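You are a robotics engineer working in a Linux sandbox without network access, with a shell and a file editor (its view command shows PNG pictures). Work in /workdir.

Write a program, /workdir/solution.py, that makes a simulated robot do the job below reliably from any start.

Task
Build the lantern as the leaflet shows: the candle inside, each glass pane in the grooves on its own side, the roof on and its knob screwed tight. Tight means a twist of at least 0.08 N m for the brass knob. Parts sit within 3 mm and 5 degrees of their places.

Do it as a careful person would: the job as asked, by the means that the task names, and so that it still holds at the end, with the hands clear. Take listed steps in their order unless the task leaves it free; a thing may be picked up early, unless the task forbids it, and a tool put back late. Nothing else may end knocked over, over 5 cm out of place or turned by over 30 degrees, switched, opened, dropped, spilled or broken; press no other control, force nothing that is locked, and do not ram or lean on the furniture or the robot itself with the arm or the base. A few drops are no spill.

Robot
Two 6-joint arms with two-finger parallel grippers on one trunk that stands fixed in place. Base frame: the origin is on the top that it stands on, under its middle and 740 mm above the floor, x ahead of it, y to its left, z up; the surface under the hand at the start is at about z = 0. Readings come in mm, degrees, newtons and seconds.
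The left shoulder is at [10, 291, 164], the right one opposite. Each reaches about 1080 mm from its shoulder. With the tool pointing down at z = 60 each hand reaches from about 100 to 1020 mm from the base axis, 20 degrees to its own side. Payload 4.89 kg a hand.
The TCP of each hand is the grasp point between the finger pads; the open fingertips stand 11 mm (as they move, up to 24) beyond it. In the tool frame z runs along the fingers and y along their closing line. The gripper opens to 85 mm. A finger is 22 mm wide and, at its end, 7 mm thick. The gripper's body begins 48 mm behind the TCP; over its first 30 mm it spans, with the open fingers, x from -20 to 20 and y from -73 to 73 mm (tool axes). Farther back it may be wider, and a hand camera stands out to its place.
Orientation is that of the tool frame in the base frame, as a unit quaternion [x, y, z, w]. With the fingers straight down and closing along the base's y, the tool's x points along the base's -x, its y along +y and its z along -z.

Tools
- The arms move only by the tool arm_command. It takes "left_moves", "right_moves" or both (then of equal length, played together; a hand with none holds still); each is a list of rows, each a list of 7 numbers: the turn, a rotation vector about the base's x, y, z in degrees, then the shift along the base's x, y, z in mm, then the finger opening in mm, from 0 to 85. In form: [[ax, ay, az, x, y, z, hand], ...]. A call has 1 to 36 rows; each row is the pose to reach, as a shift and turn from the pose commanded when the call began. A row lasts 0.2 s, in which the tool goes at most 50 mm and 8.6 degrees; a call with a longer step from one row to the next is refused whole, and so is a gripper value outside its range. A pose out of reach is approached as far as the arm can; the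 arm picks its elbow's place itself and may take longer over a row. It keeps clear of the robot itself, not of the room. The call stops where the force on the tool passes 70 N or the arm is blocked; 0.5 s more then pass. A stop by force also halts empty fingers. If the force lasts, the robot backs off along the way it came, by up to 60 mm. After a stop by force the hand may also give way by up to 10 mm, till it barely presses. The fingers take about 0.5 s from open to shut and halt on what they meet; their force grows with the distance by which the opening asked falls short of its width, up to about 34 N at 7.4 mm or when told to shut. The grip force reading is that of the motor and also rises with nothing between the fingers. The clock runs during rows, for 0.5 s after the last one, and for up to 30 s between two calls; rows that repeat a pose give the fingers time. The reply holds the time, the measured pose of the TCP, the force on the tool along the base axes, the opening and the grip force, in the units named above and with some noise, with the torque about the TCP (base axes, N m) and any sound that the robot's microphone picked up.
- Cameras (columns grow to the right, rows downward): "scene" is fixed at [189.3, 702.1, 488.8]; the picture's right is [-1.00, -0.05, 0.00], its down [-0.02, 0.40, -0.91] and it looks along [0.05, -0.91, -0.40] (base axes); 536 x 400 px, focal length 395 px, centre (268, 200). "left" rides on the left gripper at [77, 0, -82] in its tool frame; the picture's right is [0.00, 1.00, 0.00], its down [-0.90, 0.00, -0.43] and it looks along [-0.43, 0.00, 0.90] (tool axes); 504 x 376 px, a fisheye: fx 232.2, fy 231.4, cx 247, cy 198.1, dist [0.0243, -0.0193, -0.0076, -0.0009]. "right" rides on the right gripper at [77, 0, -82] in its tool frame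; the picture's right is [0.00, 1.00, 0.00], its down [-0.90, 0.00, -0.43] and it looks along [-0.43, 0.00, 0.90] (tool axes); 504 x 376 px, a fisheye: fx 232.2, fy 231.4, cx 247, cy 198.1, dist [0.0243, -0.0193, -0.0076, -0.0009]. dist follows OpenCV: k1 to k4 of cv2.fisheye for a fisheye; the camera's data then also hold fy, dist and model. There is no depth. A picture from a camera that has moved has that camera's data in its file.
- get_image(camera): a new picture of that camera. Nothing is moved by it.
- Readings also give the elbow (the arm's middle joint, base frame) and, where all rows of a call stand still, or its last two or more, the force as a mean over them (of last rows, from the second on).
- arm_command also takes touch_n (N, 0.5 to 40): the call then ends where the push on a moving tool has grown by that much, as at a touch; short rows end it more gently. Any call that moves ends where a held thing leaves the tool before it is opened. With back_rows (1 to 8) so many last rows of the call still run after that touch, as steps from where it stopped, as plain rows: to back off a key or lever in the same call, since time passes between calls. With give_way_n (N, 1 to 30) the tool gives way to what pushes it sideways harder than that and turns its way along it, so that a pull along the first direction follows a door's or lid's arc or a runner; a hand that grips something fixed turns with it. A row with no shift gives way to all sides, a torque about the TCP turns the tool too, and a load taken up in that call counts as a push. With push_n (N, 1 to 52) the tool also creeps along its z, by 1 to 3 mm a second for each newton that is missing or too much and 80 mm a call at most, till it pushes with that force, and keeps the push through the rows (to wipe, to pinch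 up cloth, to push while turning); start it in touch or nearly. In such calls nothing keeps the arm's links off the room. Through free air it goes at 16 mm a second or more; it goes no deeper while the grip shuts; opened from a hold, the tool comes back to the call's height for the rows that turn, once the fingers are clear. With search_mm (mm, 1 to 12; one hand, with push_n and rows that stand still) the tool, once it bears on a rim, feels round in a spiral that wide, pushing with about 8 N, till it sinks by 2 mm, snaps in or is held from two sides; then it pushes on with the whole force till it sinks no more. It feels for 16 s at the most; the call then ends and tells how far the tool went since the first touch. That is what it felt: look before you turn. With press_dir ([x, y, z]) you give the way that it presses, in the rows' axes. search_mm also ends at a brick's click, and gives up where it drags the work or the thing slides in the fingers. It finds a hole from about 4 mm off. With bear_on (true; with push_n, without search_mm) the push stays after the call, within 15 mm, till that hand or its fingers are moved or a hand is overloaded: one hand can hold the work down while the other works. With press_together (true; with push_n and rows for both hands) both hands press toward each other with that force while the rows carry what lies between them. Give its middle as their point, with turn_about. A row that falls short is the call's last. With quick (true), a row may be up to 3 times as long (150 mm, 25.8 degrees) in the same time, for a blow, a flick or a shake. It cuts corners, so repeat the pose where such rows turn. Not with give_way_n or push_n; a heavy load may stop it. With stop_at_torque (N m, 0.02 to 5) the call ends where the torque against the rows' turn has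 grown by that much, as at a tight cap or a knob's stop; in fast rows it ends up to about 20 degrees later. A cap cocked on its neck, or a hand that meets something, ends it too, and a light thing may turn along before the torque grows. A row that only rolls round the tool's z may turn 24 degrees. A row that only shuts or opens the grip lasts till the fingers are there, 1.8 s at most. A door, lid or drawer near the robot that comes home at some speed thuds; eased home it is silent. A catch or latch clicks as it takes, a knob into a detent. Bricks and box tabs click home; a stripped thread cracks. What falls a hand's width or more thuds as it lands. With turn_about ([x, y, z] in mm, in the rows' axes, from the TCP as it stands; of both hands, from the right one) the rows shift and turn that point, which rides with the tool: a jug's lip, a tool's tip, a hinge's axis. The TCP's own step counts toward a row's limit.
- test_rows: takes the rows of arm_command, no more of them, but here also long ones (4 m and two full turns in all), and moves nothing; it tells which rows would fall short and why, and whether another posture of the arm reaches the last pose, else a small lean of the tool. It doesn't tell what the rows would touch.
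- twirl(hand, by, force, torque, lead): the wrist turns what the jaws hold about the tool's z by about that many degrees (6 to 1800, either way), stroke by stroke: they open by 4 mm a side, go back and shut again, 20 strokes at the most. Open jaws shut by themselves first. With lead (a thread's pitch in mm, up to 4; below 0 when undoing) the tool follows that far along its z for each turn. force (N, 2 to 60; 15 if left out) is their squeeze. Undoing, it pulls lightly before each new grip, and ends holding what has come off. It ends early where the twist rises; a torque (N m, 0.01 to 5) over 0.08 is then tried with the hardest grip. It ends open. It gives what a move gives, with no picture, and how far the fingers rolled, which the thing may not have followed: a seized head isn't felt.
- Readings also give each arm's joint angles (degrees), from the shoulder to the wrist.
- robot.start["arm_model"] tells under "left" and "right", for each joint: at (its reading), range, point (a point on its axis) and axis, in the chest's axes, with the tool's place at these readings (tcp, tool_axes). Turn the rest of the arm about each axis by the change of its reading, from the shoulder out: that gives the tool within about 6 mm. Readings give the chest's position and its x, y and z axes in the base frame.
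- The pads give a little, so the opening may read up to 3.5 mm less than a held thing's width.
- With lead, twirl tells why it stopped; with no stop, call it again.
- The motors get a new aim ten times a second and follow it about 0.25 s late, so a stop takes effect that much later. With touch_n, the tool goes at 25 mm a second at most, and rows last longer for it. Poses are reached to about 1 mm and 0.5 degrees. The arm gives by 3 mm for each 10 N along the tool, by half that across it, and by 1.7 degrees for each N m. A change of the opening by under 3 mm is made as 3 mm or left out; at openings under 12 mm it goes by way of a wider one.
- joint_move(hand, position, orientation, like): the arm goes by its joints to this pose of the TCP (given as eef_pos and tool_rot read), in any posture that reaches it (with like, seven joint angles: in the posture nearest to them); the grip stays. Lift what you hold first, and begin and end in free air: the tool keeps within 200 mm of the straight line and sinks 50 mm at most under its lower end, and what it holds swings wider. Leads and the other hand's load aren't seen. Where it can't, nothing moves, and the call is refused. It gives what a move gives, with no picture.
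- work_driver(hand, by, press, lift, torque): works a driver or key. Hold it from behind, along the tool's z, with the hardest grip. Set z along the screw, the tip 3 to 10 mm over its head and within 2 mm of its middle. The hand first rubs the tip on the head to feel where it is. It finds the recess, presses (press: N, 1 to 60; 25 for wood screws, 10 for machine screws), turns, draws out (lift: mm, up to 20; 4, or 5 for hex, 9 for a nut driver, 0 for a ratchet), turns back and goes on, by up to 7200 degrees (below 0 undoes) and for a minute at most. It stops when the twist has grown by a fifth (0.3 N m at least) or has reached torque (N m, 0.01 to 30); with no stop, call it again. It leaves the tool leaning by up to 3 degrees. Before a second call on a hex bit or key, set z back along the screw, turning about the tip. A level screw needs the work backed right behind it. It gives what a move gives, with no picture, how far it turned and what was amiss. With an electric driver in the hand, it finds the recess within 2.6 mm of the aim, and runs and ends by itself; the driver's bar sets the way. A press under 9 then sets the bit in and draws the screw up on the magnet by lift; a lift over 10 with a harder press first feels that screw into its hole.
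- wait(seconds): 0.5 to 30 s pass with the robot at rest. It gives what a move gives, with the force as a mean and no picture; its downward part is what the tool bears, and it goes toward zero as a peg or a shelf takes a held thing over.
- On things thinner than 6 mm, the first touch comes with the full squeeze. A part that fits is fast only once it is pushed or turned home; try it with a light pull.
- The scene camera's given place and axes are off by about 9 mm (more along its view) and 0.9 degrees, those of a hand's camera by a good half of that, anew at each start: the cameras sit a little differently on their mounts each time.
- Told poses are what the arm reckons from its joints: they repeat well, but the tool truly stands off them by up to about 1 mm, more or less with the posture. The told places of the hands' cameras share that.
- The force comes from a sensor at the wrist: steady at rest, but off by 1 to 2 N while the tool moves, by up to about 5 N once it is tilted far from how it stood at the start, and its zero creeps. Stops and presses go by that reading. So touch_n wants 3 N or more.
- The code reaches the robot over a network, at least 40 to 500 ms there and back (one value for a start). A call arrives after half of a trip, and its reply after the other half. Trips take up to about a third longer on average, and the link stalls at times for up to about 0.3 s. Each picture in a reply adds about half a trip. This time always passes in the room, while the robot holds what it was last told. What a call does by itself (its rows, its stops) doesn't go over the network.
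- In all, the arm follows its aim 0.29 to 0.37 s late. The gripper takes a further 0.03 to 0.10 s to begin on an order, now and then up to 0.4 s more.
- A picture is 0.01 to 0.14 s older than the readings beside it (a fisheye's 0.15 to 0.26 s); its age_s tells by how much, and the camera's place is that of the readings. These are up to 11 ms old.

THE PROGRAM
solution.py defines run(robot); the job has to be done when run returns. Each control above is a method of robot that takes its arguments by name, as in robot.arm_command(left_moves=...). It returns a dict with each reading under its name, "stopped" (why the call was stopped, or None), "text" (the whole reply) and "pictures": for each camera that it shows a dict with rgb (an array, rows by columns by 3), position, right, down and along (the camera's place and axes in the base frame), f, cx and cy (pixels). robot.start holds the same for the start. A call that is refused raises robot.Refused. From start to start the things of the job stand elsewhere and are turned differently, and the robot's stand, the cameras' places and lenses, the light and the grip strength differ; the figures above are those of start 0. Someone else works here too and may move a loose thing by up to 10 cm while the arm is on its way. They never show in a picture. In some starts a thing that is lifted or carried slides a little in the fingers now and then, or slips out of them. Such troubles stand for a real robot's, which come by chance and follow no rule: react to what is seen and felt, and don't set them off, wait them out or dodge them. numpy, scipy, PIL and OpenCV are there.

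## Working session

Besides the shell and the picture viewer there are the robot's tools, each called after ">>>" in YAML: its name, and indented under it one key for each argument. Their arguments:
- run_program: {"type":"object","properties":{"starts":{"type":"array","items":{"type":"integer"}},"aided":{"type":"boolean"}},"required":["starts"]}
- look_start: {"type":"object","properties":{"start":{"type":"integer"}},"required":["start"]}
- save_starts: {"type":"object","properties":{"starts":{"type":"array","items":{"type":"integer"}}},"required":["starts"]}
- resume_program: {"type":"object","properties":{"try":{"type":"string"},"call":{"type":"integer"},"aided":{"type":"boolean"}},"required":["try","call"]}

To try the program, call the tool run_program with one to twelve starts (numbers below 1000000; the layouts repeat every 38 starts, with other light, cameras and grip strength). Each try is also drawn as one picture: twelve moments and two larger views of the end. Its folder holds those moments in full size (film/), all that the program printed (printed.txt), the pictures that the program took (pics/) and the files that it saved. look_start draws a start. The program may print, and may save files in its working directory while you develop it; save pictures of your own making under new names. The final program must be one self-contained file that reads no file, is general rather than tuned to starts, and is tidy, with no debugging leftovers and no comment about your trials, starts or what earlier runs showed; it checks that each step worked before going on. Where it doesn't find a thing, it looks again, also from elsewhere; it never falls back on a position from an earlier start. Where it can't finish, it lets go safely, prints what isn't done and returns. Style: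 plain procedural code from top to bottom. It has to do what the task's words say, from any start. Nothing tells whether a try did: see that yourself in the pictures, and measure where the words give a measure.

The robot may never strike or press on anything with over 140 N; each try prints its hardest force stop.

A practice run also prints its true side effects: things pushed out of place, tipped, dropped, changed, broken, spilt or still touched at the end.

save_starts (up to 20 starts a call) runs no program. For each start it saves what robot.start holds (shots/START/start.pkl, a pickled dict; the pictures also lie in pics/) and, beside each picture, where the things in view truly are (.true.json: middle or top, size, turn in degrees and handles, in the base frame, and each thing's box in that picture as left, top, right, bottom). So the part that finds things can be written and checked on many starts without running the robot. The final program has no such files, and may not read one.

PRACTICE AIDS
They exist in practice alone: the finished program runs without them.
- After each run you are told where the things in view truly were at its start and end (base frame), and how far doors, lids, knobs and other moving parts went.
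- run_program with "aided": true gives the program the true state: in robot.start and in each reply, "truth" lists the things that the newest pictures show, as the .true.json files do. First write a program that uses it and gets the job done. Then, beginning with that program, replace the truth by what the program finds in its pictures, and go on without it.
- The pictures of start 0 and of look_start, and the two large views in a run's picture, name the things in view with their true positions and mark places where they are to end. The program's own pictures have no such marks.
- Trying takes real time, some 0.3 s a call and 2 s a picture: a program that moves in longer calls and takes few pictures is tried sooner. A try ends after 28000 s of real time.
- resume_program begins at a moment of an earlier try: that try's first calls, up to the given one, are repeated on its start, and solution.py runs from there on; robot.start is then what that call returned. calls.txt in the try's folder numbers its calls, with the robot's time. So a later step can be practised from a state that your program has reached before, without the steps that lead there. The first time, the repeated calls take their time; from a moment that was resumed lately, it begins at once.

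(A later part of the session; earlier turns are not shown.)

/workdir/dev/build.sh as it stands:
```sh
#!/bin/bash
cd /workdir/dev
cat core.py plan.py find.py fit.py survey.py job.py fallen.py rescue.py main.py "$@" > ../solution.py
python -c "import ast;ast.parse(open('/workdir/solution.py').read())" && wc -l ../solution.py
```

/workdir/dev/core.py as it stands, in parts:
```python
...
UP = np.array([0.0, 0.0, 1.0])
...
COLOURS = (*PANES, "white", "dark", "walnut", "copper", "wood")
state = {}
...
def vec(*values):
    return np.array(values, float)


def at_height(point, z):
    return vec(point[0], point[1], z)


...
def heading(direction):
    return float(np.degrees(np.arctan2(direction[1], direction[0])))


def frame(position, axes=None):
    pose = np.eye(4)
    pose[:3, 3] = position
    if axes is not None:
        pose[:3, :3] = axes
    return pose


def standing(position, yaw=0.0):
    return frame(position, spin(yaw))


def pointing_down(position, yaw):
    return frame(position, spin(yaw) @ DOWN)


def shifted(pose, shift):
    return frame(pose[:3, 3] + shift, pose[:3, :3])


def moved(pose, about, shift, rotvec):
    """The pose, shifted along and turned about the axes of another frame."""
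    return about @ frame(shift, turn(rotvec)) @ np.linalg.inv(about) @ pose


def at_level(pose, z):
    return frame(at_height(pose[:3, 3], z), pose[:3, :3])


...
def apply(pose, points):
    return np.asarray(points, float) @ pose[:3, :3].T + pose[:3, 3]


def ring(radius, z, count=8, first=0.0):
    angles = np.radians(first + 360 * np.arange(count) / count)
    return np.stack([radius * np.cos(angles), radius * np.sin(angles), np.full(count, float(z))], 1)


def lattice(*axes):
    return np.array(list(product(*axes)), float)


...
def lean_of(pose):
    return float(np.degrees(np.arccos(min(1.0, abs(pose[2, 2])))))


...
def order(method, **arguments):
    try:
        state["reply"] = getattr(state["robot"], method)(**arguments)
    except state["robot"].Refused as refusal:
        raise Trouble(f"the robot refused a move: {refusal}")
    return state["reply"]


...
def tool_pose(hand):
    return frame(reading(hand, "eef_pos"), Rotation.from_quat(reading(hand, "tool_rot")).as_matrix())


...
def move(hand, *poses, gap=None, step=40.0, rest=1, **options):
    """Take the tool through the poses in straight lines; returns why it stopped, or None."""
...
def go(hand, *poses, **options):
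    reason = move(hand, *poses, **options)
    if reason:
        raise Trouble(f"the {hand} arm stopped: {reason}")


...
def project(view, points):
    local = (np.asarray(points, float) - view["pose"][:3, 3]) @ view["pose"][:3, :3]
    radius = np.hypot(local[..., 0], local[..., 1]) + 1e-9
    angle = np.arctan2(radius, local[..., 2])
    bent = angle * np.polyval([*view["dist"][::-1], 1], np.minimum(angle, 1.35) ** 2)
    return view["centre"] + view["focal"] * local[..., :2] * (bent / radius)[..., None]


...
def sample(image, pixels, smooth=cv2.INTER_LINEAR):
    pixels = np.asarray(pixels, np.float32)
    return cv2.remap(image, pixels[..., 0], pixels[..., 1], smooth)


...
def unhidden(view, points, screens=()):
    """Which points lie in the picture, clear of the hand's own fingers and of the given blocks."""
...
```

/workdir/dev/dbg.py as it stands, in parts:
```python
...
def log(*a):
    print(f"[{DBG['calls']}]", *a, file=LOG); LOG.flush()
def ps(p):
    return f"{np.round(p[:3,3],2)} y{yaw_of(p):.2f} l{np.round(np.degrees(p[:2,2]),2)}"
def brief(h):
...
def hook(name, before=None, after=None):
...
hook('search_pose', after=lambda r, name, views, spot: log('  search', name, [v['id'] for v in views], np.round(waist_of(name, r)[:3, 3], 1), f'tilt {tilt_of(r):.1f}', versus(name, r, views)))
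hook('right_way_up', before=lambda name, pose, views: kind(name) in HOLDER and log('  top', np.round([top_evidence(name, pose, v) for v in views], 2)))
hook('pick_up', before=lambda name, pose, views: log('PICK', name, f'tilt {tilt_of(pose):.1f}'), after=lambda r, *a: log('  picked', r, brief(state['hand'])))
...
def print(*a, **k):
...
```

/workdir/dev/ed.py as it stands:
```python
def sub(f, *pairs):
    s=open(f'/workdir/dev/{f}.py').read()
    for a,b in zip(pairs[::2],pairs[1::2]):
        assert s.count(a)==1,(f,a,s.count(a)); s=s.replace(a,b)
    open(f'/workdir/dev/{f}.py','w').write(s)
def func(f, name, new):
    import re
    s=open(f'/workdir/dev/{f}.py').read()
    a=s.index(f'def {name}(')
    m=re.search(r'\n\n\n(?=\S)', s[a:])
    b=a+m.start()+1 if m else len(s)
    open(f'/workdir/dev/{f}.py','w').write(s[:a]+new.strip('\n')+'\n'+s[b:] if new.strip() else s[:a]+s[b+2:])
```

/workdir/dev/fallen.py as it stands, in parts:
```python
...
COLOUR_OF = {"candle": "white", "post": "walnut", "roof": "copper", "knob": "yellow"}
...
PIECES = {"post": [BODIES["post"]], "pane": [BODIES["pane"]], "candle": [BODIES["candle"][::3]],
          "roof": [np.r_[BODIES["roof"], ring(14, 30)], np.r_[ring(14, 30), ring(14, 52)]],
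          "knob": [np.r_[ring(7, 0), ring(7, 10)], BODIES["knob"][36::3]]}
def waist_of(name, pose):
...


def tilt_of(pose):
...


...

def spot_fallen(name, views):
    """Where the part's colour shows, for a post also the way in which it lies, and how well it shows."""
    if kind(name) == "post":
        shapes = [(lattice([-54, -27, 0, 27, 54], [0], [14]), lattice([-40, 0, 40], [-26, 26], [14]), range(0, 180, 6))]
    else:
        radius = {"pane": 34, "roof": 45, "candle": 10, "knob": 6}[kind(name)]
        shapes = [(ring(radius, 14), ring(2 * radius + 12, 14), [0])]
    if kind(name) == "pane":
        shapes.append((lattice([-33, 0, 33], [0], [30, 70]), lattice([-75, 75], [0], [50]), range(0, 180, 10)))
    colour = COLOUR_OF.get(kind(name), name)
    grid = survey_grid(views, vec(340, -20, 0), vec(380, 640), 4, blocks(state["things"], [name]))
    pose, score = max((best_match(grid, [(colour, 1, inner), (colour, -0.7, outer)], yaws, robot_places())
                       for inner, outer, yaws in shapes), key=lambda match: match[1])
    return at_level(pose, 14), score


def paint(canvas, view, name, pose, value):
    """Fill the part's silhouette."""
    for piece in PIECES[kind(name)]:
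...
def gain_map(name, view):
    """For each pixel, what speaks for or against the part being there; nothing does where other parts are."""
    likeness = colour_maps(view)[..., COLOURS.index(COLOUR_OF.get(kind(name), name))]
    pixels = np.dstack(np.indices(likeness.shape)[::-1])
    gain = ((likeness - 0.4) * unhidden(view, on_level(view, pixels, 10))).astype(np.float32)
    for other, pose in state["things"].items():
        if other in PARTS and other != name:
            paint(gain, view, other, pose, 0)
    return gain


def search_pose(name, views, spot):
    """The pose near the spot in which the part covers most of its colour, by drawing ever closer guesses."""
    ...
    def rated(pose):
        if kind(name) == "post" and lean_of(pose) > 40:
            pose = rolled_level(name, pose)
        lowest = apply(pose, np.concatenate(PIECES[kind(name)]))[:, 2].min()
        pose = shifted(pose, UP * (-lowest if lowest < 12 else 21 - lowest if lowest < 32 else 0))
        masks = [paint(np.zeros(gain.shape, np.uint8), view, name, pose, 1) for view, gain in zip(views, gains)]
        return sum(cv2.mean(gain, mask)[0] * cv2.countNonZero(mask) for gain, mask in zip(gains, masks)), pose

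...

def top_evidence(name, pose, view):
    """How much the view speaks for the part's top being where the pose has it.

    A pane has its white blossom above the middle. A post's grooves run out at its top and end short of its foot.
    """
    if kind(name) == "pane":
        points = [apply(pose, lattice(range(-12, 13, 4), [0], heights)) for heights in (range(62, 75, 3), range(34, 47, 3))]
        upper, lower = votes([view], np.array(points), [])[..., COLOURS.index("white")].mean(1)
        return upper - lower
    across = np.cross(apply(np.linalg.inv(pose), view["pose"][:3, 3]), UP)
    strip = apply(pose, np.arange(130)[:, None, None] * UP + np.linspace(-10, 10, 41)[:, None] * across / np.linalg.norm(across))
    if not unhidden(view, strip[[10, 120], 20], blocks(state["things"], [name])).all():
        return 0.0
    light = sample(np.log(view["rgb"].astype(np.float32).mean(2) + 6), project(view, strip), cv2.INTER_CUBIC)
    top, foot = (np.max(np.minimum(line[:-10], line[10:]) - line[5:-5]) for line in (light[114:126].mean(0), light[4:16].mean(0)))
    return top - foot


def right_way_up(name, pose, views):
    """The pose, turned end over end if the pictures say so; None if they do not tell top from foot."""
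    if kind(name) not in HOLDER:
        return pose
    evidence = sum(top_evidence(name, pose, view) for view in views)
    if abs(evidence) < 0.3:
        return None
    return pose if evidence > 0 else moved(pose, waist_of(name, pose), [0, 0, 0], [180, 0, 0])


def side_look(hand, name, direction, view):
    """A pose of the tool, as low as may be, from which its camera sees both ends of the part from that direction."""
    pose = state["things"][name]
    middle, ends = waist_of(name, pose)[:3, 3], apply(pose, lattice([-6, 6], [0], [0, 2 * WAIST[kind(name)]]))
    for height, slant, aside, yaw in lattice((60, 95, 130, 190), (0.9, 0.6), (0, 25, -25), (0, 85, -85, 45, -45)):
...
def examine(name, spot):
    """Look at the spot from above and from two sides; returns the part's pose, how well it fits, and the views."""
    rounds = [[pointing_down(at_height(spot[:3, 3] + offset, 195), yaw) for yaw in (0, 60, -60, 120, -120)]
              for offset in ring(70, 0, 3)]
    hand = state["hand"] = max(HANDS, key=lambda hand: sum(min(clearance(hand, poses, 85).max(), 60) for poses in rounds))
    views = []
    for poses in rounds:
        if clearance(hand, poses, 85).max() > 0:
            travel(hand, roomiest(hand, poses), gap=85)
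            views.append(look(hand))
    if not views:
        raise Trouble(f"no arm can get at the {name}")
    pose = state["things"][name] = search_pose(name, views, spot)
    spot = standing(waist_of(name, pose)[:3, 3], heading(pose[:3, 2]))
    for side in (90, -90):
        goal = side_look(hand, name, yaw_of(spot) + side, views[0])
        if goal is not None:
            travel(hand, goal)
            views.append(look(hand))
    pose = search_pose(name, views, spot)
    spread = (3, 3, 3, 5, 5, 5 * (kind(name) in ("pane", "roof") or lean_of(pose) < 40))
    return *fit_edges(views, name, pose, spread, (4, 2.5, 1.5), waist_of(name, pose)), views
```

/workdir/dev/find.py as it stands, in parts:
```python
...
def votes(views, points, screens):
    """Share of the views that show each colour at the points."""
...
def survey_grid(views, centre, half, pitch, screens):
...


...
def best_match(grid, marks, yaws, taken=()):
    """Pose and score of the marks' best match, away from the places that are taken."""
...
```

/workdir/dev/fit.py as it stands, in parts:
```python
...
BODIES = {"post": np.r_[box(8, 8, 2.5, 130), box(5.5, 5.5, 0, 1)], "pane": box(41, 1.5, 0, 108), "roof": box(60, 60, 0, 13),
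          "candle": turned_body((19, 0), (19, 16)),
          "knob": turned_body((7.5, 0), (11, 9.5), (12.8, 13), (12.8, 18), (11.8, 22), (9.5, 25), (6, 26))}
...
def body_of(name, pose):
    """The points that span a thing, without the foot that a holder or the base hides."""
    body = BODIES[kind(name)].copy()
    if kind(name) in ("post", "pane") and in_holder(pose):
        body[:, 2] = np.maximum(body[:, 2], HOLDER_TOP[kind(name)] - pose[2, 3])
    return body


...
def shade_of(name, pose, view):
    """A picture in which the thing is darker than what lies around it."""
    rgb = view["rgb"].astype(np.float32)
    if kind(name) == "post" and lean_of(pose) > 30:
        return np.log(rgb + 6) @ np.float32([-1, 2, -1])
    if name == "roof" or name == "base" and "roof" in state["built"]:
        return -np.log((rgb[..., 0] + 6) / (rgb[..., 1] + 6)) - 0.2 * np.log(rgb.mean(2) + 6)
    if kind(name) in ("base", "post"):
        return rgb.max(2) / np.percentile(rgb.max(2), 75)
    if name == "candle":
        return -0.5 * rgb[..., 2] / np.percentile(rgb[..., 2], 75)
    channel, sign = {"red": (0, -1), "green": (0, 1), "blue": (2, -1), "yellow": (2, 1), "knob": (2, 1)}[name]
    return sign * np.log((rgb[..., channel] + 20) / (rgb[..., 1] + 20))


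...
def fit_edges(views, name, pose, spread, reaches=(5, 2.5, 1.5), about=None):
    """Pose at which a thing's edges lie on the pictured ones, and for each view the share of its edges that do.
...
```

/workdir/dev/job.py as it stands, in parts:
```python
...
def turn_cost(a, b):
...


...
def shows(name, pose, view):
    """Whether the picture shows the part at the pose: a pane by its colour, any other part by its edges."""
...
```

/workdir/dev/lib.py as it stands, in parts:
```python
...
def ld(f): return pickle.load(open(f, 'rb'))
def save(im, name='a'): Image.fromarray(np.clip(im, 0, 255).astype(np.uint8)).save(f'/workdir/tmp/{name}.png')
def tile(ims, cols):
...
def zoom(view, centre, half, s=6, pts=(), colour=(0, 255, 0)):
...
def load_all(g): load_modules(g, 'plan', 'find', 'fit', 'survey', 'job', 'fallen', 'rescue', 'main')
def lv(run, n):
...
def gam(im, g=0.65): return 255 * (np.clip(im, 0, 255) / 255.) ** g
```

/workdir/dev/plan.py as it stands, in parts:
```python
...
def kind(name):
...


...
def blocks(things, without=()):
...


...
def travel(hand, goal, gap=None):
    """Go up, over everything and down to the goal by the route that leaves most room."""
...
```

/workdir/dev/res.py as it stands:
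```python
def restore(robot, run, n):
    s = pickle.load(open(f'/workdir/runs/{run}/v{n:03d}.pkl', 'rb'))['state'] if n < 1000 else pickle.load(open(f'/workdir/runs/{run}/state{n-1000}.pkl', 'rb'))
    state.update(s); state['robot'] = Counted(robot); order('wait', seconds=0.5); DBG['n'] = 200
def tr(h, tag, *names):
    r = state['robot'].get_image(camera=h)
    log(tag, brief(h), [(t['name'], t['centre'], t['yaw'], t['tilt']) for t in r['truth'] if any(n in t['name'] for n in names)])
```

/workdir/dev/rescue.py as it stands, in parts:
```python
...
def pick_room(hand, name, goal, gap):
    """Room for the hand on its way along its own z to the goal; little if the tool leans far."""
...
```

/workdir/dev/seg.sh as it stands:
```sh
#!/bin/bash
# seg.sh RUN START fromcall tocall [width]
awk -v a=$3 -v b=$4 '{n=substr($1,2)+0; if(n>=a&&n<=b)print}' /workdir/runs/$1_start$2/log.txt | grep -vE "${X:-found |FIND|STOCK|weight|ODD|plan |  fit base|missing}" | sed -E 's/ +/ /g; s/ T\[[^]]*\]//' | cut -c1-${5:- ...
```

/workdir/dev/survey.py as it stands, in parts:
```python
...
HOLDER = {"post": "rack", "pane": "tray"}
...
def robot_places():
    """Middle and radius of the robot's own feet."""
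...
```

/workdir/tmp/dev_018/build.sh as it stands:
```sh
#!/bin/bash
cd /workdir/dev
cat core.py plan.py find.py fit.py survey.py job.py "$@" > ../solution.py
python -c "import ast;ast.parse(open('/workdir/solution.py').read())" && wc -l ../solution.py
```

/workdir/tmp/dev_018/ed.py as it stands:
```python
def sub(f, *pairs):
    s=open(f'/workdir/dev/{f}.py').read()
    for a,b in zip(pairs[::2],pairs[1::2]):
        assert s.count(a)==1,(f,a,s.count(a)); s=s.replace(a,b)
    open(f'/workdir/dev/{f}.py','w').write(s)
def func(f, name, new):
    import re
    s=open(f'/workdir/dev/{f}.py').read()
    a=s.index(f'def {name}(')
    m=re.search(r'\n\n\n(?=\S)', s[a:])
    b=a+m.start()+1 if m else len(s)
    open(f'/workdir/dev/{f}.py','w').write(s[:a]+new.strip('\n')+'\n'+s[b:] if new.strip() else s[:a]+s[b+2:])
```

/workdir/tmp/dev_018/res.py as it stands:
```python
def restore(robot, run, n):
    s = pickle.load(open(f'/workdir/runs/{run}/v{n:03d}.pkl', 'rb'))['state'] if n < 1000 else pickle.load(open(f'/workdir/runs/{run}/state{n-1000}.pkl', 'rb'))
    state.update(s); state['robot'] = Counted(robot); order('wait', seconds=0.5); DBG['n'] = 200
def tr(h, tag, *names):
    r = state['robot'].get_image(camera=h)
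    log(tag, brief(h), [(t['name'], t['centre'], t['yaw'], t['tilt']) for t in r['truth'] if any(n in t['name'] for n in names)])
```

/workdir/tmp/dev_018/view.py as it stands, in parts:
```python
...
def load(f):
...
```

View /workdir/tmp/a.png

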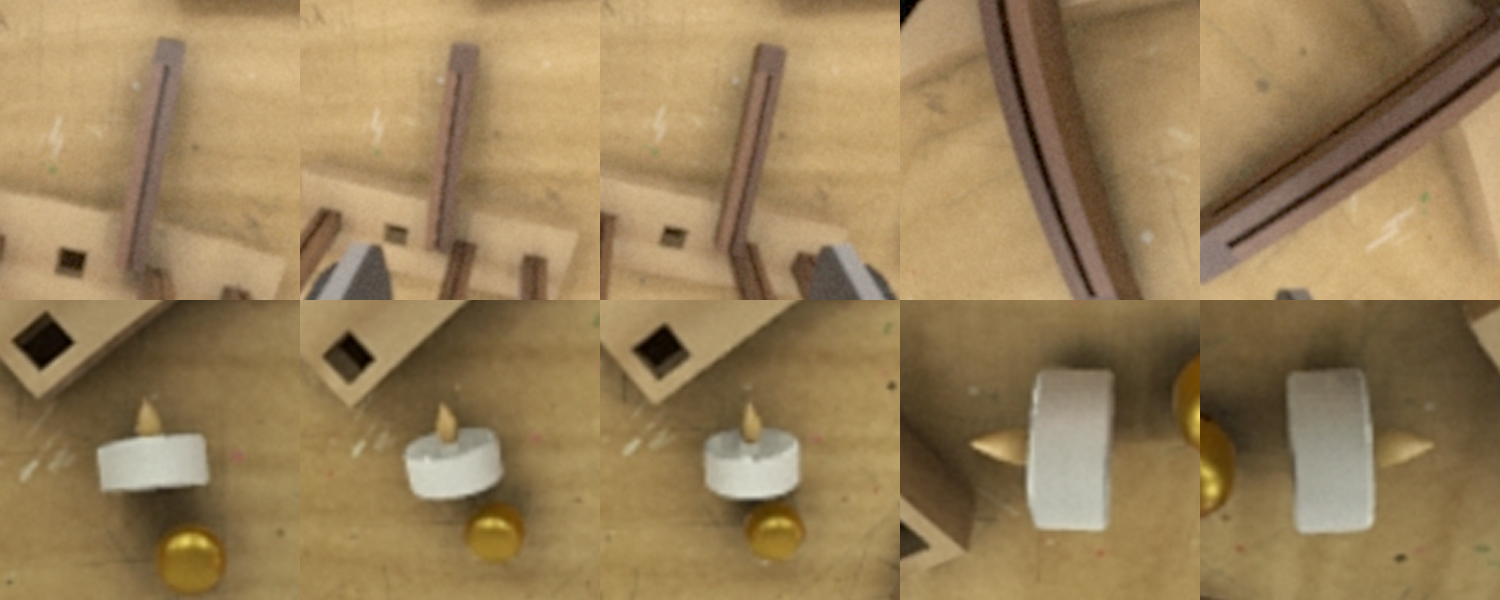

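```bash
cd /workdir; X="found |FIND|STOCK|weight|ODD|plan |  fit base|missing|search|top|PICK|picked" dev/seg.sh 035 31 260 279 165;  X="found |FIND|STOCK|weight|ODD|plan |  fit base|missing|search|top|PICK|picked|SPOT|s3 q" dev/seg.sh 035 31 485 700 165; grep -E "SPOT|ODD" runs/035_start22/log.txt | sed -n 2,9p | cut -c1-150;  grep -E "SPOT|ODD" runs/035_start26/log.txt | sed -n 3,8p | cut -c1-150
```

```text
[260] HAND OVER l t448.5 p[319.2, -170.7, 54.5] F[0.6, -0.1, -0.5] gap 16.0 [ 0. 11.56 65. ] y-90.00 l[ 0. -57.3]
[266] fit post 1 v[58] s2 q[0.24] d[-2.52 -2.16 0. ] r[ 0. -0. 1.45] [390.09 -8.85 285.01] y61.37 l[0.02 0.08] | err [-6.9 2.2 1. ] yaw 1.4 tilt 6
[270] fit post 1 v[59] s2 q[0.35] d[ 1.19 -1.16 -0. ] r[ 0. 0. -0.78] [391.68 -8.36 285.01] y60.59 l[0.02 0.08] | err [-5.3 2.7 1. ] yaw 0.6 tilt 6
[270] grooves [0.06 0.06 2.46 2.69]
[274] fit post 1 v[60] s2 q[0.26] d[-1.64 -0.3 -0. ] r[-0. -0. -0.84] [392.22 -6.78 285. ] y-120.25 l[0.02 0.08] | err [-4.8 4.3 1. ] yaw -0.2 tilt 6
[278] fit post 1 v[61] s2 q[0.53] d[ 0.58 -1.46 0. ] r[-0. 0. -0.53] [390.67 -6.55 285.01] y-120.77 l[0.02 0.08] | err [-6.3 4.5 1. ] yaw -0.8 tilt 6
[278] grooves [0.69 0.42 0.12 0.4 ]
[278] PRINT At the post 1: cannot tell where a post's grooves are
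[485] HAND OVER l t840.9 p[274.2, 31.9, 55.0] F[0.2, 0.3, -0.9] gap 16.0 [ 0. 11.35 65. ] y-90.00 l[ 0. -57.3]
[491] fit post 2 v[101] s2 q[0.18] d[-1.58 -2.8 0. ] r[ 0. -0. -0.68] [391.19 -9.21 284.33] y59.06 l[-0.06 0.1 ] | err [-3.9 0.9 0.3] yaw -0.9 tilt 8
[491] PRINT At the post 2: the post 2 is not where it was
[559] fit post 2 v[115] s2 q[0.69] d[ 1.54 -0.01 1.06] r[-0. -0.81 -0. ] [294.69 -27.3 5.66] y-161.62 l[-17.88 53.86] | err [-0.6 1.8 6.6] yaw 0.4 tilt 90
[563] HAND OVER l t1001.6 p[274.4, 32.5, 55.8] F[1.0, 0.2, -1.4] gap 16.0 [ 0. 11.38 65. ] y-90.00 l[ 0. -57.3]
[565] EXTRA arm_command {'heard': 'thud, thud'}
[627] fit post 2 v[129] s2 q[0.54] d[ 0.25 -0.02 0.75] r[-0.01 -0.2 -0. ] [301.99 83.71 24.32] y118.95 l[49.67 27.48] | err [-1.7 -0.1 7.5] yaw -2.0 tilt 90
[637] HAND OVER l t1143.9 p[359.7, 116.0, 56.3] F[0.0, 0.6, -1.2] gap 16.0 [ 0. 10.77 65. ] y-90.00 l[ 0. -57.3]
[643] fit post 2 v[130] s2 q[0.24] d[-1.79 -2.28 0. ] r[ 0. 0. -1.2] [390.27 -7.64 285.21] y58.88 l[-0.22 -0.19] | err [-5. 1.1 -2.8] yaw -1.1 tilt 8
[647] fit post 2 v[131] s2 q[0.5] d[ 1.28 2.84 -0. ] r[-0. 0. 0.23] [388.5 -5.08 285.22] y59.11 l[-0.22 -0.19] | err [-6.7 3.7 -2.8] yaw -0.9 tilt 8
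[647] grooves [0.05 2.16 0.85 0.07]
[651] fit post 2 v[132] s2 q[0.16] d[-1.31 -0.13 -0. ] r[ 0. -0. 0.88] [389.69 -5.64 285.22] y149.99 l[-0.22 -0.19] | err [-5.6 3.1 -2.8] yaw -0.0 tilt 8
[651] PRINT At the post 2: the post 2 is not where it was
[214]   ODD {'name': 'grooved post', 'centre': [429.0, -140.0, 28.0], 'size': [16.0, 16.0, 130.0], 'yaw': 98.0, 'tilt': 109, 'foot_top_z': [0.0, 57.0]
[232]   ODD {'name': 'grooved post', 'centre': [429.0, -140.0, 28.0], 'size': [16.0, 16.0, 130.0], 'yaw': 98.0, 'tilt': 109, 'foot_top_z': [0.0, 57.0]
[232] SPOT post 1 [ 480. -132.   14.] yaw 18 score 0.34
[253]   ODD {'name': 'grooved post', 'centre': [429.0, -140.0, 28.0], 'size': [16.0, 16.0, 130.0], 'yaw': 98.0, 'tilt': 109, 'foot_top_z': [0.0, 57.0]
[271]   ODD {'name': 'grooved post', 'centre': [429.0, -140.0, 28.0], 'size': [16.0, 16.0, 130.0], 'yaw': 98.0, 'tilt': 109, 'foot_top_z': [0.0, 57.0]
[292]   ODD {'name': 'grooved post', 'centre': [429.0, -140.0, 28.0], 'size': [16.0, 16.0, 130.0], 'yaw': 98.0, 'tilt': 109, 'foot_top_z': [0.0, 57.0]
[310]   ODD {'name': 'grooved post', 'centre': [429.0, -140.0, 28.0], 'size': [16.0, 16.0, 130.0], 'yaw': 98.0, 'tilt': 109, 'foot_top_z': [0.0, 57.0]
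[331]   ODD {'name': 'grooved post', 'centre': [429.0, -140.0, 28.0], 'size': [16.0, 16.0, 130.0], 'yaw': 98.0, 'tilt': 109, 'foot_top_z': [0.0, 57.0]
[120] SPOT candle [ 272. -132.   14.] yaw 0 score 0.55
[229]   ODD {'name': 'grooved post', 'centre': [367.0, -32.0, 30.0], 'size': [16.0, 16.0, 130.0], 'yaw': -102.0, 'tilt': 90, 'foot_top_z': [22.0, 38.0
[247]   ODD {'name': 'grooved post', 'centre': [367.0, -32.0, 30.0], 'size': [16.0, 16.0, 130.0], 'yaw': -102.0, 'tilt': 90, 'foot_top_z': [22.0, 38.0
[247] SPOT post 1 [388. -68.  14.] yaw 90 score 0.21
[269]   ODD {'name': 'grooved post', 'centre': [367.0, -32.0, 30.0], 'size': [16.0, 16.0, 130.0], 'yaw': -102.0, 'tilt': 90, 'foot_top_z': [22.0, 38.0
[287]   ODD {'name': 'grooved post', 'centre': [367.0, -32.0, 30.0], 'size': [16.0, 16.0, 130.0], 'yaw': -102.0, 'tilt': 90, 'foot_top_z': [22.0, 38.0
```

```bash
cd /workdir; grep -E "dragged|ODD|DRAG" runs/035_start22/log.txt | awk '{n=substr($1,2)+0; if(n>760)print}' | sed -E "s/'size[^]]*\], //; s/'name': 'glass pane', //" | cut -c1-130 | uniq -f1 | head -16; sed -n '857,863p' runs/035_start22/calls.txt | cut -c1-200; cd dev; cat > t4.py <<'E'
from lib import *
import re
load_all(globals())
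L=open('/workdir/runs/035_start22/log.txt').read()
ims=[]
for m in list(re.finditer(r'search red \[(\d+), (\d+), (\d+)\]',L))[:4]:
    v=lv('035_start22',int(m[1])); ims.append(gam(zoom(v,vec(195,166,12),100,1.75 and 2),0.85))
save(tile(ims,4))
E
python t4.py
```

```text
[763]   ODD {'centre': [197.0, 152.0, 28.0], 'yaw': -58.0, 'tilt': 60, 'foot_top_z': [-1.0, 57.0]}
[803] DRAG red
[810]   dragged r t1770.2 p[168.2, 200.9, 70.4] F[-1.6, -1.2, -1.0] T[0.13, -0.22, 0.02] gap 0.0
[827]   ODD {'centre': [194.0, 165.0, 15.0], 'yaw': -58.0, 'tilt': 83, 'foot_top_z': [0.0, 29.0]}
[857] DRAG red
[862]   dragged l t1894.8 p[159.2, 200.7, 75.5] F[2.1, 0.8, 0.3] T[-0.1, 0.33, 0.0] gap 0.0
[879]   ODD {'centre': [194.0, 166.0, 14.0], 'yaw': -58.0, 'tilt': 83, 'foot_top_z': [0.0, 29.0]}
[911] DRAG red
[916]   dragged l t2026.2 p[160.7, 199.9, 74.6] F[0.8, 0.6, 0.1] T[-0.06, 0.12, -0.01] gap 0.0
[933]   ODD {'centre': [194.0, 166.0, 14.0], 'yaw': -58.0, 'tilt': 83, 'foot_top_z': [0.0, 29.0]}
[965] DRAG red
[970]   dragged l t2156.2 p[160.0, 199.8, 75.5] F[1.5, 0.8, 0.5] T[-0.09, 0.24, -0.01] gap 0.0
[987]   ODD {'centre': [194.0, 166.0, 14.0], 'yaw': -58.0, 'tilt': 83, 'foot_top_z': [0.0, 29.0]}
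[1019] DRAG red
[1024]   dragged l t2284.9 p[161.4, 198.8, 75.3] F[1.1, 1.4, 1.0] T[-0.18, 0.18, 0.0] gap 0.0
[1041]   ODD {'centre': [194.0, 166.0, 14.0], 'yaw': -58.0, 'tilt': 83, 'foot_top_z': [0.0, 29.0]}
857 1878.1 s get_image
858 1884.6 s arm_command
859 1887.3 s arm_command
860 1890.0 s arm_command
861 1893.0 s arm_command
862 1894.8 s arm_command
863 1896.7 s wait
```

View /workdir/tmp/a.png

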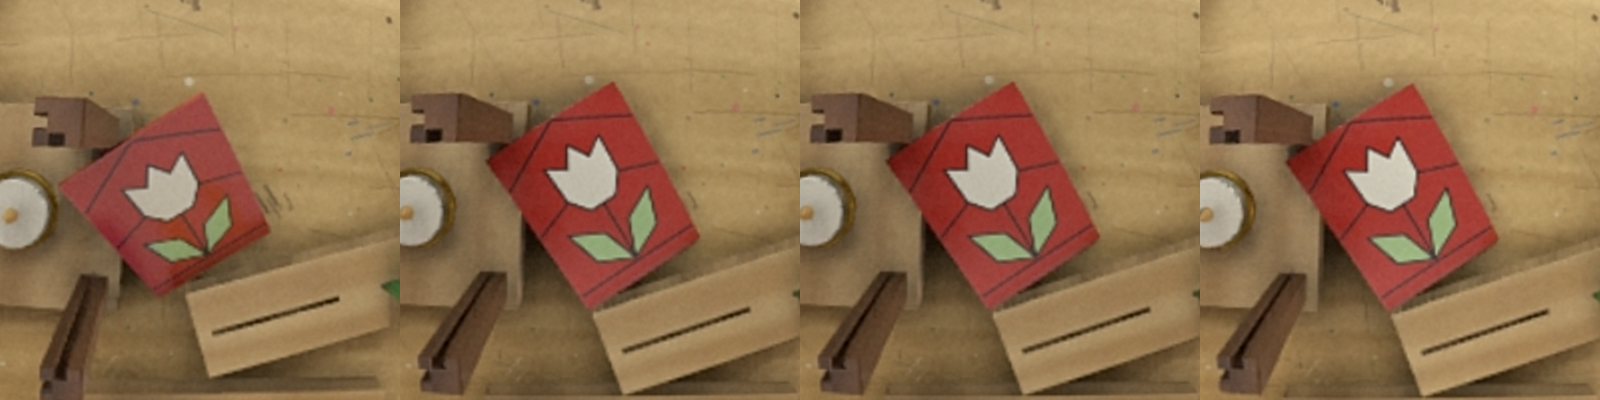

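```bash
cd /workdir/dev; grep -E "^\[857\]" ../runs/035_start22/log.txt | grep -E "fit red" | cut -c1-60; cat > y.py <<'E'
def run(robot):
    try:
        import re
        L=open('/workdir/runs/035_start22/log.txt').read()
        ids=[int(x) for x in re.search(r'\[857\]   search red \[([^]]*)\]',L)[1].split(',')]
        views=[pickle.load(open(f'/workdir/runs/035_start22/v{i:03d}.pkl','rb')) for i in ids]
        restore(robot,'035_start22',ids[-1]); h=state['hand']; state['things'].pop('red',None)
        p=search_pose('red',views,standing([194,166,14])); log(ps(p),p[:3,0])
        d=p[:3,0]*[1,1,0]; d/=np.linalg.norm(d); d*=np.sign(d[1]); c=waist_of('red',p)[:3,3]
        press=max((pointing_down(at_height(c,60),y) for y in range(0,360,30)),key=lambda q:pick_room(h,'red',q,0)-turn_cost(q,state[h]['aim']))
        travel(h,press,gap=0); tr(h,'t0','pane')
        for push,step in ((4,2),(10,2),(2,2)):
            move(h,at_level(state[h]['aim'],20),step=3,touch_n=3.5); log('touch',brief(h))
            r=move(h,shifted(state[h]['aim'],12*d),step=step,push_n=push); log('drag',r,brief(h)); state[h]['aim']=tool_pose(h)
            go(h,shifted(state[h]['aim'],12*UP)); order('wait',seconds=.5); tr(h,f't{push}','pane')
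    except Exception: log(traceback.format_exc())
E
./build.sh dbg.py res.py y.py
```

```text
[857]   fit red v[168, 169, 170] s3 q[0.76 0.66 0.88] d[-0.2
1820 ../solution.py
```

>>> resume_program:
  try: "035_start22"
  call: 857
  aided: true

```text
start 22: the program ran to its end; ended at 1914 s after 19 calls; force stops 0; side effects: none; picture: runs/036_start22/film.png
truly, at the start (base frame, mm): lantern base middle [197.0, 63.0, 15.0], turned 173.0 degrees; grooved post middle [387.0, -119.0, 71.0], turned 99.0 degrees; grooved post middle [395.0, -166.0, 71.0], turned -171.0 degrees; grooved post middle [403.0, -213.0, 71.0], turned 99.0 degrees; grooved post middle [410.0, -261.0, 71.0], turned -171.0 degrees; battery candle middle [384.0, 13.0, 17.0], turned -100.0 degrees; glass pane middle [262.0, 214.0, 60.0], turned -74.0 degrees; glass pane middle [349.0, 253.0, 60.0], turned -91.0 degrees; glass pane middle [231.0, 323.0, 60.0], turned -74.0 degrees; glass pane middle [351.0, 139.0, 60.0], turned -91.0 degrees; copper roof middle [217.0, -110.0, 32.0], turned -171.0 degrees; brass knob middle [485.0, 245.0, 13.0], turned 125.0 degrees; lantern leaflet middle [611.0, -10.0, 133.0], turned -92.0 degrees; post holder middle [399.0, -190.0, 11.0], turned -81.0 degrees; pane holder middle [350.0, 196.0, 10.0], turned -91.0 degrees; pane holder middle [245.0, 268.0, 10.0], turned -74.0 degrees
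truly, at the end (base frame, mm): lantern base middle [194.0, 62.0, 15.0], turned 175.0 degrees; grooved post middle [235.0, 13.0, 69.0], turned 85.0 degrees; grooved post middle [242.0, 103.0, 69.0], turned 175.0 degrees; grooved post middle [152.0, 110.0, 69.0], turned -95.0 degrees; grooved post middle [145.0, 20.0, 69.0], turned -5.0 degrees; battery candle middle [194.0, 62.0, 39.0], turned -41.0 degrees; glass pane middle [194.0, 167.0, 14.0], turned -58.0 degrees; glass pane middle [349.0, 253.0, 60.0], turned -91.0 degrees; glass pane middle [234.0, 326.0, 60.0], turned -70.0 degrees; glass pane middle [351.0, 139.0, 60.0], turned -91.0 degrees; copper roof middle [217.0, -110.0, 32.0], turned -171.0 degrees; brass knob middle [485.0, 245.0, 13.0], turned 125.0 degrees; pane holder middle [254.0, 272.0, 10.0], turned -70.0 degrees; pane holder middle [350.0, 196.0, 10.0], turned -91.0 degrees; post holder middle [398.0, -188.0, 11.0], turned -80.0 degrees
```

```bash
cd /workdir; sed -E "s/\('glass pane', \[(349|234|351)[^)]*\)(, )?//g; s/\('pane holder[^)]*\)(, )?//g" runs/036_start22/log.txt | cut -c1-200
```

```text
[1]   search red [168, 169, 170] [194.3 165.   15.2] tilt 97.8 | err [ 0.3 -0.   0.2] yaw -0.6 tilt 83
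[1] [148.04 138.09  22.48] y121.43 l[49.07 28.55] [-0.51  0.84 -0.16]
[4] t0 l t1887.4 p[193.6, 165.1, 59.7] F[1.0, 0.7, 0.5] T[-0.07, 0.17, 0.0] gap 0.0 [('glass pane', [194.0, 165.0, 15.0], -58.0, 83), ]
[5] touch l t1890.7 p[193.5, 164.8, 42.4] F[1.7, 1.0, 1.7] T[-0.11, 0.2, 0.01] gap 0.0
[6] drag None l t1893.4 p[187.8, 174.6, 40.4] F[1.5, 0.3, 2.4] T[-0.13, 0.26, 0.0] gap 0.0
[9] t4 l t1896.3 p[187.4, 174.9, 51.6] F[2.0, 1.0, 0.2] T[-0.12, 0.31, -0.02] gap 0.0 [('glass pane', [194.0, 166.0, 14.0], -58.0, 83), ]
[10] touch l t1899.2 p[187.6, 174.7, 40.1] F[1.8, 0.8, 2.1] T[-0.12, 0.21, 0.02] gap 0.0
[11] drag None l t1901.9 p[182.3, 184.5, 37.8] F[1.9, -0.2, 8.2] T[-0.18, 0.13, 0.01] gap 0.0
[14] t10 l t1904.9 p[181.7, 185.5, 47.3] F[1.2, 0.5, 1.2] T[-0.04, 0.17, 0.0] gap 0.0 [('glass pane', [194.0, 167.0, 14.0], -58.0, 83), ]
[15] touch l t1907.5 p[181.3, 185.0, 38.4] F[1.7, 1.0, 2.5] T[-0.09, 0.15, 0.01] gap 0.0
[16] drag None l t1910.2 p[175.2, 195.4, 37.3] F[1.6, 0.9, 1.1] T[-0.11, 0.23, -0.01] gap 0.0
[19] t2 l t1913.2 p[175.0, 195.3, 48.6] F[1.8, 0.8, 0.3] T[-0.09, 0.27, 0.0] gap 0.0 [('glass pane', [194.0, 167.0, 14.0], -58.0, 83), ]
```

```bash
cd /workdir
cd dev; cat > tmp_edit.py <<'E'
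from ed import *
sub('fit', '''    body = BODIES[kind(name)].copy()
''', '''    body = BODIES[kind(name)].copy()
    if kind(name) == "post" and lean_of(pose) > 40:
        return body[body[:, 1] > 0]
''', '''"""The points that span a thing, without the foot that a holder or the base hides."""''',
 '''"""The points that span a thing, less the foot that a holder hides; of a lying post, those of its lit upper face."""''',
 'if kind(name) == "post" and lean_of(pose) > 30:', 'if kind(name) == "post" and lean_of(pose) > 40:')
func('fallen', 'paint', '''
def paint(canvas, view, pieces, pose, value):
    """Fill the silhouettes of convex pieces."""
    for piece in pieces:
        pixels = np.round(8 * project(view, apply(pose, piece))).astype(np.int32)
        cv2.fillConvexPoly(canvas, cv2.convexHull(pixels), value, shift=3)
    return canvas
''')
sub('fallen', 'paint(gain, view, other, pose, 0)', 'paint(gain, view, PIECES[kind(other)], pose, 0)',
'''        masks = [paint(np.zeros(gain.shape, np.uint8), view, name, pose, 1) for view, gain in zip(views, gains)]
''', '''        pieces = [body_of(name, pose)] if kind(name) == "post" else PIECES[kind(name)]
        masks = [paint(np.zeros(gain.shape, np.uint8), view, pieces, pose, 1) for view, gain in zip(views, gains)]
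''')
func('fallen', 'top_evidence', '''
def groove_line(name, pose, view, heights):
    """Along a post: above zero where the view shows a groove, below zero where it shows none."""
    facing = apply(np.linalg.inv(pose), view["pose"][:3, 3]) * [1, 1, 0]
    facing /= np.linalg.norm(facing)
    strip = apply(pose, heights[:, None, None] * UP + 6 * facing + np.linspace(-12, 12, 49)[:, None] * np.cross(facing, UP))
    light = gaussian_filter1d(sample(np.log(view["rgb"].astype(np.float32).mean(2) + 6), project(view, strip)), 1.5, axis=0)
    seen = unhidden(view, strip[:, 24], blocks(state["things"], [name]))
    ridge = (np.minimum(light[:, :-12], light[:, 12:]) - light[:, 6:-6]) * seen[:, None]
    lane = np.argmax(np.median(ridge[50:-50], 0))
    line = ridge[:, max(0, lane - 3):lane + 4].max(1)
    depth = np.median(line[50:-50])
    return (np.minimum(line, depth) - depth / 2) * seen * (depth > 0.15)


def ends_evidence(name, pose, views):
    """How much speaks for a post's top being where the pose has it, and how far along itself the post has to shift.

    Its grooves run out at its top and end short of its foot.
    """
    heights = np.arange(-30, 161)
    groove = sum(groove_line(name, pose, view, heights) for view in views)
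    line = apply(pose, lattice([-5, 5], [8], heights)).reshape(2, -1, 3)
    wood = votes(views, line, blocks(state["things"], [name]))[..., COLOURS.index("walnut")].mean(0)
    wood -= np.median(wood) / 2
    matches = [max((groove[first + k:first + k + 113].sum() + wood[30 + k:160 + k].sum() - 0.01 * k * k, k) for k in range(-15, 16))
               for first in (47, 30)]
    return (matches[0][0] - matches[1][0]) / 8, max(matches)[1]


def top_evidence(name, pose, view):
    """How much the view speaks for the part's top being where the pose has it.

    A pane has its white blossom above the middle; a candle is plain white in the middle only underneath.
    """
    def whiteness(points):
        return votes([view], apply(pose, points)[None], [])[..., COLOURS.index("white")].mean()

    if kind(name) == "pane":
        upper, lower = (whiteness(lattice(range(-12, 13, 4), [0], heights)) for heights in (range(62, 75, 3), range(34, 47, 3)))
        return upper - lower
    height = apply(np.linalg.inv(pose), view["pose"][:3, 3])[2]
    return (0.4 - whiteness(ring(1.5, 16 * (height > 0)))) * np.sign(height) * (abs(height) > 60)
''')
func('fallen', 'right_way_up', '''
def right_way_up(name, pose, views):
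    """The pose, turned end over end if the pictures say so; None if they do not tell top from foot."""
    if name in ("roof", "knob"):
        return pose
    if kind(name) == "post":
        evidence, shift = ends_evidence(name, pose, views)
        pose = pose @ frame(shift * UP)
    else:
        evidence = sum(top_evidence(name, pose, view) for view in views)
    if abs(evidence) < 0.3:
        return None
    return pose if evidence > 0 else moved(pose, waist_of(name, pose), [0, 0, 0], [0, 180, 0])
''')
sub('fallen', 'for side in (90, -90):', 'for side in (0, 180) if name == "candle" else (90, -90):')
sub('dbg', """hook('right_way_up', before=lambda name, pose, views: kind(name) in HOLDER and log('  top', np.round([top_evidence(name, pose, v) for v in views], 2)))""",
"""hook('right_way_up', before=lambda name, pose, views: name not in ('roof', 'knob') and log('  top', np.round(ends_evidence(name, pose, views) if kind(name) == 'post' else [top_evidence(name, pose, v) for v in views], 2)))""")
E
python tmp_edit.py; cat > pc.py <<'E'
from lib import *
import re,ast,time
load_all(globals())
def post_cases(runs=('031','033','035')):
  for R in runs:
   for d in sorted(glob.glob(f'/workdir/runs/{R}_start*')):
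    run=d.split('/')[-1]; L=open(d+'/log.txt').read()
    for m in re.finditer(r'search (post \d) \[([^]]*)\] \[([^]]*)\].*\n.*fit post.*\n.*top \[([^]]*)\]',L):
        ids=[int(x) for x in m[2].split(',')]; views=[lv(run,i) for i in ids]; c=vec(*map(float,m[3].split()))
        T=[t for v in views for t in v['truth'] if t['name']=='grooved post']; t=min(T,key=lambda t:np.linalg.norm(c-t['centre']))
        yield run,m[1],views,c,t,m[4]
E
cat > t4.py <<'E'
from pc import *
from multiprocessing import Pool
def one(k):
    for j,(run,name,views,c,t,old) in enumerate(post_cases()):
        if j==k: break
    else: return
    old_pose=state['things'].pop(name,None)
    spot=standing(at_height(c,14),heading(old_pose[:3,2]) if old_pose is not None else 0)
    p=search_pose(name,views,spot); q,sh=fit_edges(views,name,p,(3,3,3,5,5,0),(4,2.5,1.5),waist_of(name,p))
    ev,sft=ends_evidence(name,q,views); r=right_way_up(name,q,views)
    e=lambda p:f"{np.round(apply(p,UP*65)-t['centre'],1)} {tilt_of(p):.1f}"
    return f"{run[:11]} {len(views)} z{t['centre'][2]} tilt {t['tilt']} | {e(p)} | {e(q)} q{sh.mean():.2f} | ev {ev:.2f} {sft} | {r is not None and e(r)}"
for r in Pool(6).map(one,range(24)):
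    if r: print(r)
E
nproc; python t4.py
```

```text
2
031_start11 5 z8.0 tilt 90 | [-1.2  1.1  0.2] 90.2 | [-0.5  1.4 -1. ] 90.0 q0.77 | ev 1.81 0 | [-0.5  1.4 -1. ] 90.0
031_start19 5 z8.0 tilt 90 | [-1.1 -2.1  0.3] 89.7 | [-0.6 -0.8 -1. ] 90.6 q0.60 | ev 1.90 2 | [-0.3  1.2 -1. ] 90.6
031_start19 5 z8.0 tilt 90 | [-0.8 -2.4  0.5] 89.6 | [-0.5 -1.3 -1.2] 89.7 q0.61 | ev 1.75 2 | [-0.2  0.6 -1.1] 89.7
031_start19 5 z8.0 tilt 90 | [-1.  -1.5  0. ] 90.0 | [-0.5 -0.8 -1.1] 90.1 q0.61 | ev 1.83 2 | [-0.3  1.2 -1.1] 90.1
031_start19 5 z8.0 tilt 90 | [-2.3  0.4  3.1] 92.7 | [-1.7  0.   0.6] 91.1 q0.59 | ev 1.60 1 | [-1.6  1.   0.6] 91.1
031_start19 5 z8.0 tilt 90 | [-1.2 -1.3  0.4] 89.6 | [-0.5  0.5 -1.4] 89.9 q0.58 | ev 1.62 1 | [-0.3  1.5 -1.4] 89.9
031_start19 5 z8.0 tilt 90 | [-0.6  1.9  0.3] 90.3 | [-0.4  1.  -1.1] 90.5 q0.56 | ev 1.60 0 | [-0.4  1.  -1.1] 90.5
033_start10 5 z8.0 tilt 90 | [0.  0.9 0.5] 89.5 | [ 0.6  0.4 -0.8] 90.0 q0.74 | ev 1.12 0 | [ 0.6  0.4 -0.8] 90.0
033_start10 5 z30.0 tilt 90 | [0.3 0.2 0.3] 88.8 | [ 0.5 -0.5 -1. ] 89.8 q0.63 | ev 2.34 1 | [ 0.1  0.4 -1. ] 89.8
033_start19 5 z8.0 tilt 90 | [-0.6  0.1  0.7] 90.6 | [-0.2  0.3 -1.3] 90.3 q0.70 | ev 1.80 0 | [-0.2  0.3 -1.3] 90.3
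033_start22 5 z8.0 tilt 90 | [0.1 0.8 0.3] 90.2 | [ 0.2  0.4 -1. ] 90.0 q0.69 | ev -1.85 0 | [ 0.2  0.4 -1. ] 90.0
033_start31 5 z20.0 tilt 101 | [-2.1  1.3  1.5] 77.3 | [-2.1  1.4 -0.7] 78.8 q0.65 | ev -2.08 -1 | [-1.1  1.3 -0.9] 101.2
033_start31 5 z8.0 tilt 90 | [-0.   1.1  0.7] 90.6 | [-0.6  0.7 -1.4] 89.9 q0.69 | ev -0.08 2 | False
033_start31 5 z8.0 tilt 90 | [0.5 1.  1. ] 89.1 | [-0.6  0.8 -0.9] 89.8 q0.63 | ev 0.28 -2 | False
```

```bash
cd /workdir/dev; sed -i 's|\\n.\*fit post.\*\\n.\*top|\\n.*fit post.*\\n(?:.*found.*\\n)*.*top|' pc.py; sed -i 's/post_cases()/post_cases(("035",))/; s/Pool(6)/Pool(2)/; s/range(24)/range(12)/' t4.py; python t4.py; cat > t6.py <<'E'
from lib import *
load_all(globals())
for run,ids,spot in (('035_start3',range(30,35),[324,101,14]),('035_start26',range(30,35),[272,-132,14])):
    views=[lv(run,i) for i in ids]; state['things'].pop('candle',None)
    p=search_pose('candle',views,standing(spot)); p=fit_edges(views,'candle',p,(3,3,3,5,5,0),(4,2.5,1.5),waist_of('candle',p))[0]
    t=[t for t in views[0]['truth'] if 'candle' in t['name']][0]
    print(np.round(apply(p,16.5*UP)-t['centre'],1),tilt_of(p),t['tilt'],np.round([top_evidence('candle',p,v) for v in views],2))
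E
python t6.py
```

```text
035_start12 5 z22.0 tilt 77 | [3.3 0.4 2.7] 105.1 | [ 1.6 -0.1 -0.8] 104.1 q0.53 | ev -1.07 2 | [-0.3  0.3 -1.3] 75.9
035_start12 5 z19.0 tilt 79 | [-1.   0.3  4.3] 103.8 | [-1.5 -0.   0.5] 101.7 q0.54 | ev -0.18 2 | False
035_start22 5 z28.0 tilt 109 | [-1.8  0.3  1.9] 110.2 | [-1.1 -0.2 -1. ] 109.2 q0.62 | ev 1.97 1 | [-0.1 -0.1 -1.3] 109.2
035_start31 5 z8.0 tilt 90 | [ 0.1 -0.3  0.4] 89.6 | [ 1.1 -1.2 -0.7] 90.2 q0.60 | ev -0.75 4 | [ 0.3  2.7 -0.7] 89.8
035_start31 5 z8.0 tilt 90 | [0.8 1.5 0.8] 89.3 | [ 0.7  0.8 -1. ] 90.1 q0.61 | ev -0.89 3 | [ 0.   3.7 -1. ] 89.9
035_start31 5 z8.0 tilt 90 | [-1.9  2.3  1.7] 88.4 | [-0.9  2.2 -0.6] 90.1 q0.64 | ev 1.47 -1 | [-0.6  1.3 -0.6] 90.1
035_start31 5 z8.0 tilt 90 | [-1.7  1.8  2.2] 88.0 | [-0.5  1.9 -0.2] 89.9 q0.57 | ev 1.57 -1 | [-0.2  1.  -0.2] 89.9
035_start31 5 z8.0 tilt 90 | [-4.4 -0.5  5.5] 94.9 | [-2.7 -0.5  1.6] 93.5 q0.47 | ev 1.58 2 | [-1.   0.5  1.5] 93.5
035_start31 5 z8.0 tilt 90 | [-4.3 -0.4  5.6] 95.0 | [-2.3  0.   1. ] 92.5 q0.49 | ev 1.77 1 | [-1.4  0.5  1. ] 92.5
035_start31 5 z8.0 tilt 90 | [-4.1  0.7  5.7] 95.0 | [-2.7  0.4  1.7] 93.4 q0.49 | ev 1.54 2 | [-0.9  1.3  1.6] 93.4
035_start31 5 z8.0 tilt 90 | [-4.2 -0.4  5.7] 95.0 | [-2.6 -0.3  2.2] 93.6 q0.42 | ev 1.60 2 | [-0.9  0.7  2. ] 93.6
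[16.3  2.6  1. ] 85.48024084937305 94 [-0.   -0.32 -0.34 -0.    0.  ]
[-0.7  0.7 -0.3] 95.02587883693961 94 [ 0.    0.   -0.32  0.    0.  ]
```

```bash
cd /workdir/dev; cat > tmp_edit.py <<'E'
from ed import *
func('fallen', 'top_evidence', '''
def top_evidence(name, pose, view):
    """How much the view speaks for the part's top being where the pose has it.

    A pane has its white blossom above the middle; a candle has its amber flame in the middle of its top.
    """
    if kind(name) == "pane":
        points = [apply(pose, lattice(range(-12, 13, 4), [0], heights)) for heights in (range(62, 75, 3), range(34, 47, 3))]
        upper, lower = votes([view], np.array(points), [])[..., COLOURS.index("white")].mean(1)
        return upper - lower
    height = apply(np.linalg.inv(pose), view["pose"][:3, 3])[2]
    warmth = np.log(view["rgb"].astype(np.float32) + 10) @ np.float32([1, 0, -1])
    middle, rim = sample(warmth, project(view, apply(pose, [ring(radius, 16 * (height > 0)) for radius in (1.5, 12)])))
    return (np.median(middle) - np.median(rim) - 0.3) * np.sign(height) * (abs(height) > 60)
''')
func('fallen', 'spot_fallen', '''
def spot_fallen(name, views):
    """Where the part's colour shows, for a post also the way in which it lies, and how well it shows."""
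    if kind(name) == "post":
        shapes = [(np.c_[[-54, -27, 0, 27, 54], np.zeros(5), heights], lattice([-40, 0, 40], [-26, 26], [heights[2]]), range(0, period, 6))
                  for heights, period in (([14] * 5, 180), ([38] * 5, 180), ([14, 22, 30, 38, 46], 360))]
    else:
        radius = {"pane": 34, "roof": 45, "candle": 10, "knob": 6}[kind(name)]
        shapes = [(ring(radius, z), ring(2 * radius + 12, z), [0]) for z in (14, 30)]
    if kind(name) == "pane":
        shapes.append((lattice([-33, 0, 33], [0], [30, 70]), lattice([-75, 75], [0], [50]), range(0, 180, 10)))
    colour = COLOUR_OF.get(kind(name), name)
    grid = survey_grid(views, vec(340, -20, 0), vec(380, 640), 4, blocks(state["things"], [name]))
    matches = [(*best_match(grid, [(colour, 1, inner), (colour, -0.7, outer)], yaws, robot_places()), inner[:, 2].mean())
               for inner, outer, yaws in shapes]
    pose, score, height = max(matches, key=lambda match: match[1])
    return at_level(pose, height), score
''')
E
python tmp_edit.py; python t6.py; cat > t7.py <<'E'
from lib import *
import re,time
load_all(globals())
for run in ('035_start22','035_start26','035_start31','033_start31','033_start22'):
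    L=open(f'/workdir/runs/{run}/log.txt').read()
    for m in list(re.finditer(r'\[(\d+)\] SPOT (post \d) (.*)',L))[:4]:
        state.update(ld(f'/workdir/runs/{run}/state{m[1]}.pkl'))
        T={tuple(t['centre']):t['tilt'] for v in state['views'] for t in v['truth'] if t['name']=='grooved post' and t['tilt']>20}
        t=time.time(); p,s=spot_fallen(m[2],state['views']); print(run,m[1],m[2] in state['things'],m[3][-4:],'->',np.round(p[:3,3]),round(s,2),T,round(time.time()-t,1))
E
python t7.py
```

```text
[16.3  2.6  1. ] 85.48024084937305 94 [-0.    0.1   0.04 -0.   -0.  ]
[-0.7  0.7 -0.3] 95.02587883693961 94 [ 0.   -0.    0.29  0.   -0.  ]Traceback (most recent call last):
  File "/workdir/dev/t7.py", line 8, in <module>
    T={tuple(t['centre']):t['tilt'] for v in state['views'] for t in v['truth'] if t['name']=='grooved post' and t['tilt']>20}
                                             ~~~~~^^^^^^^^^
KeyError: 'views'
```

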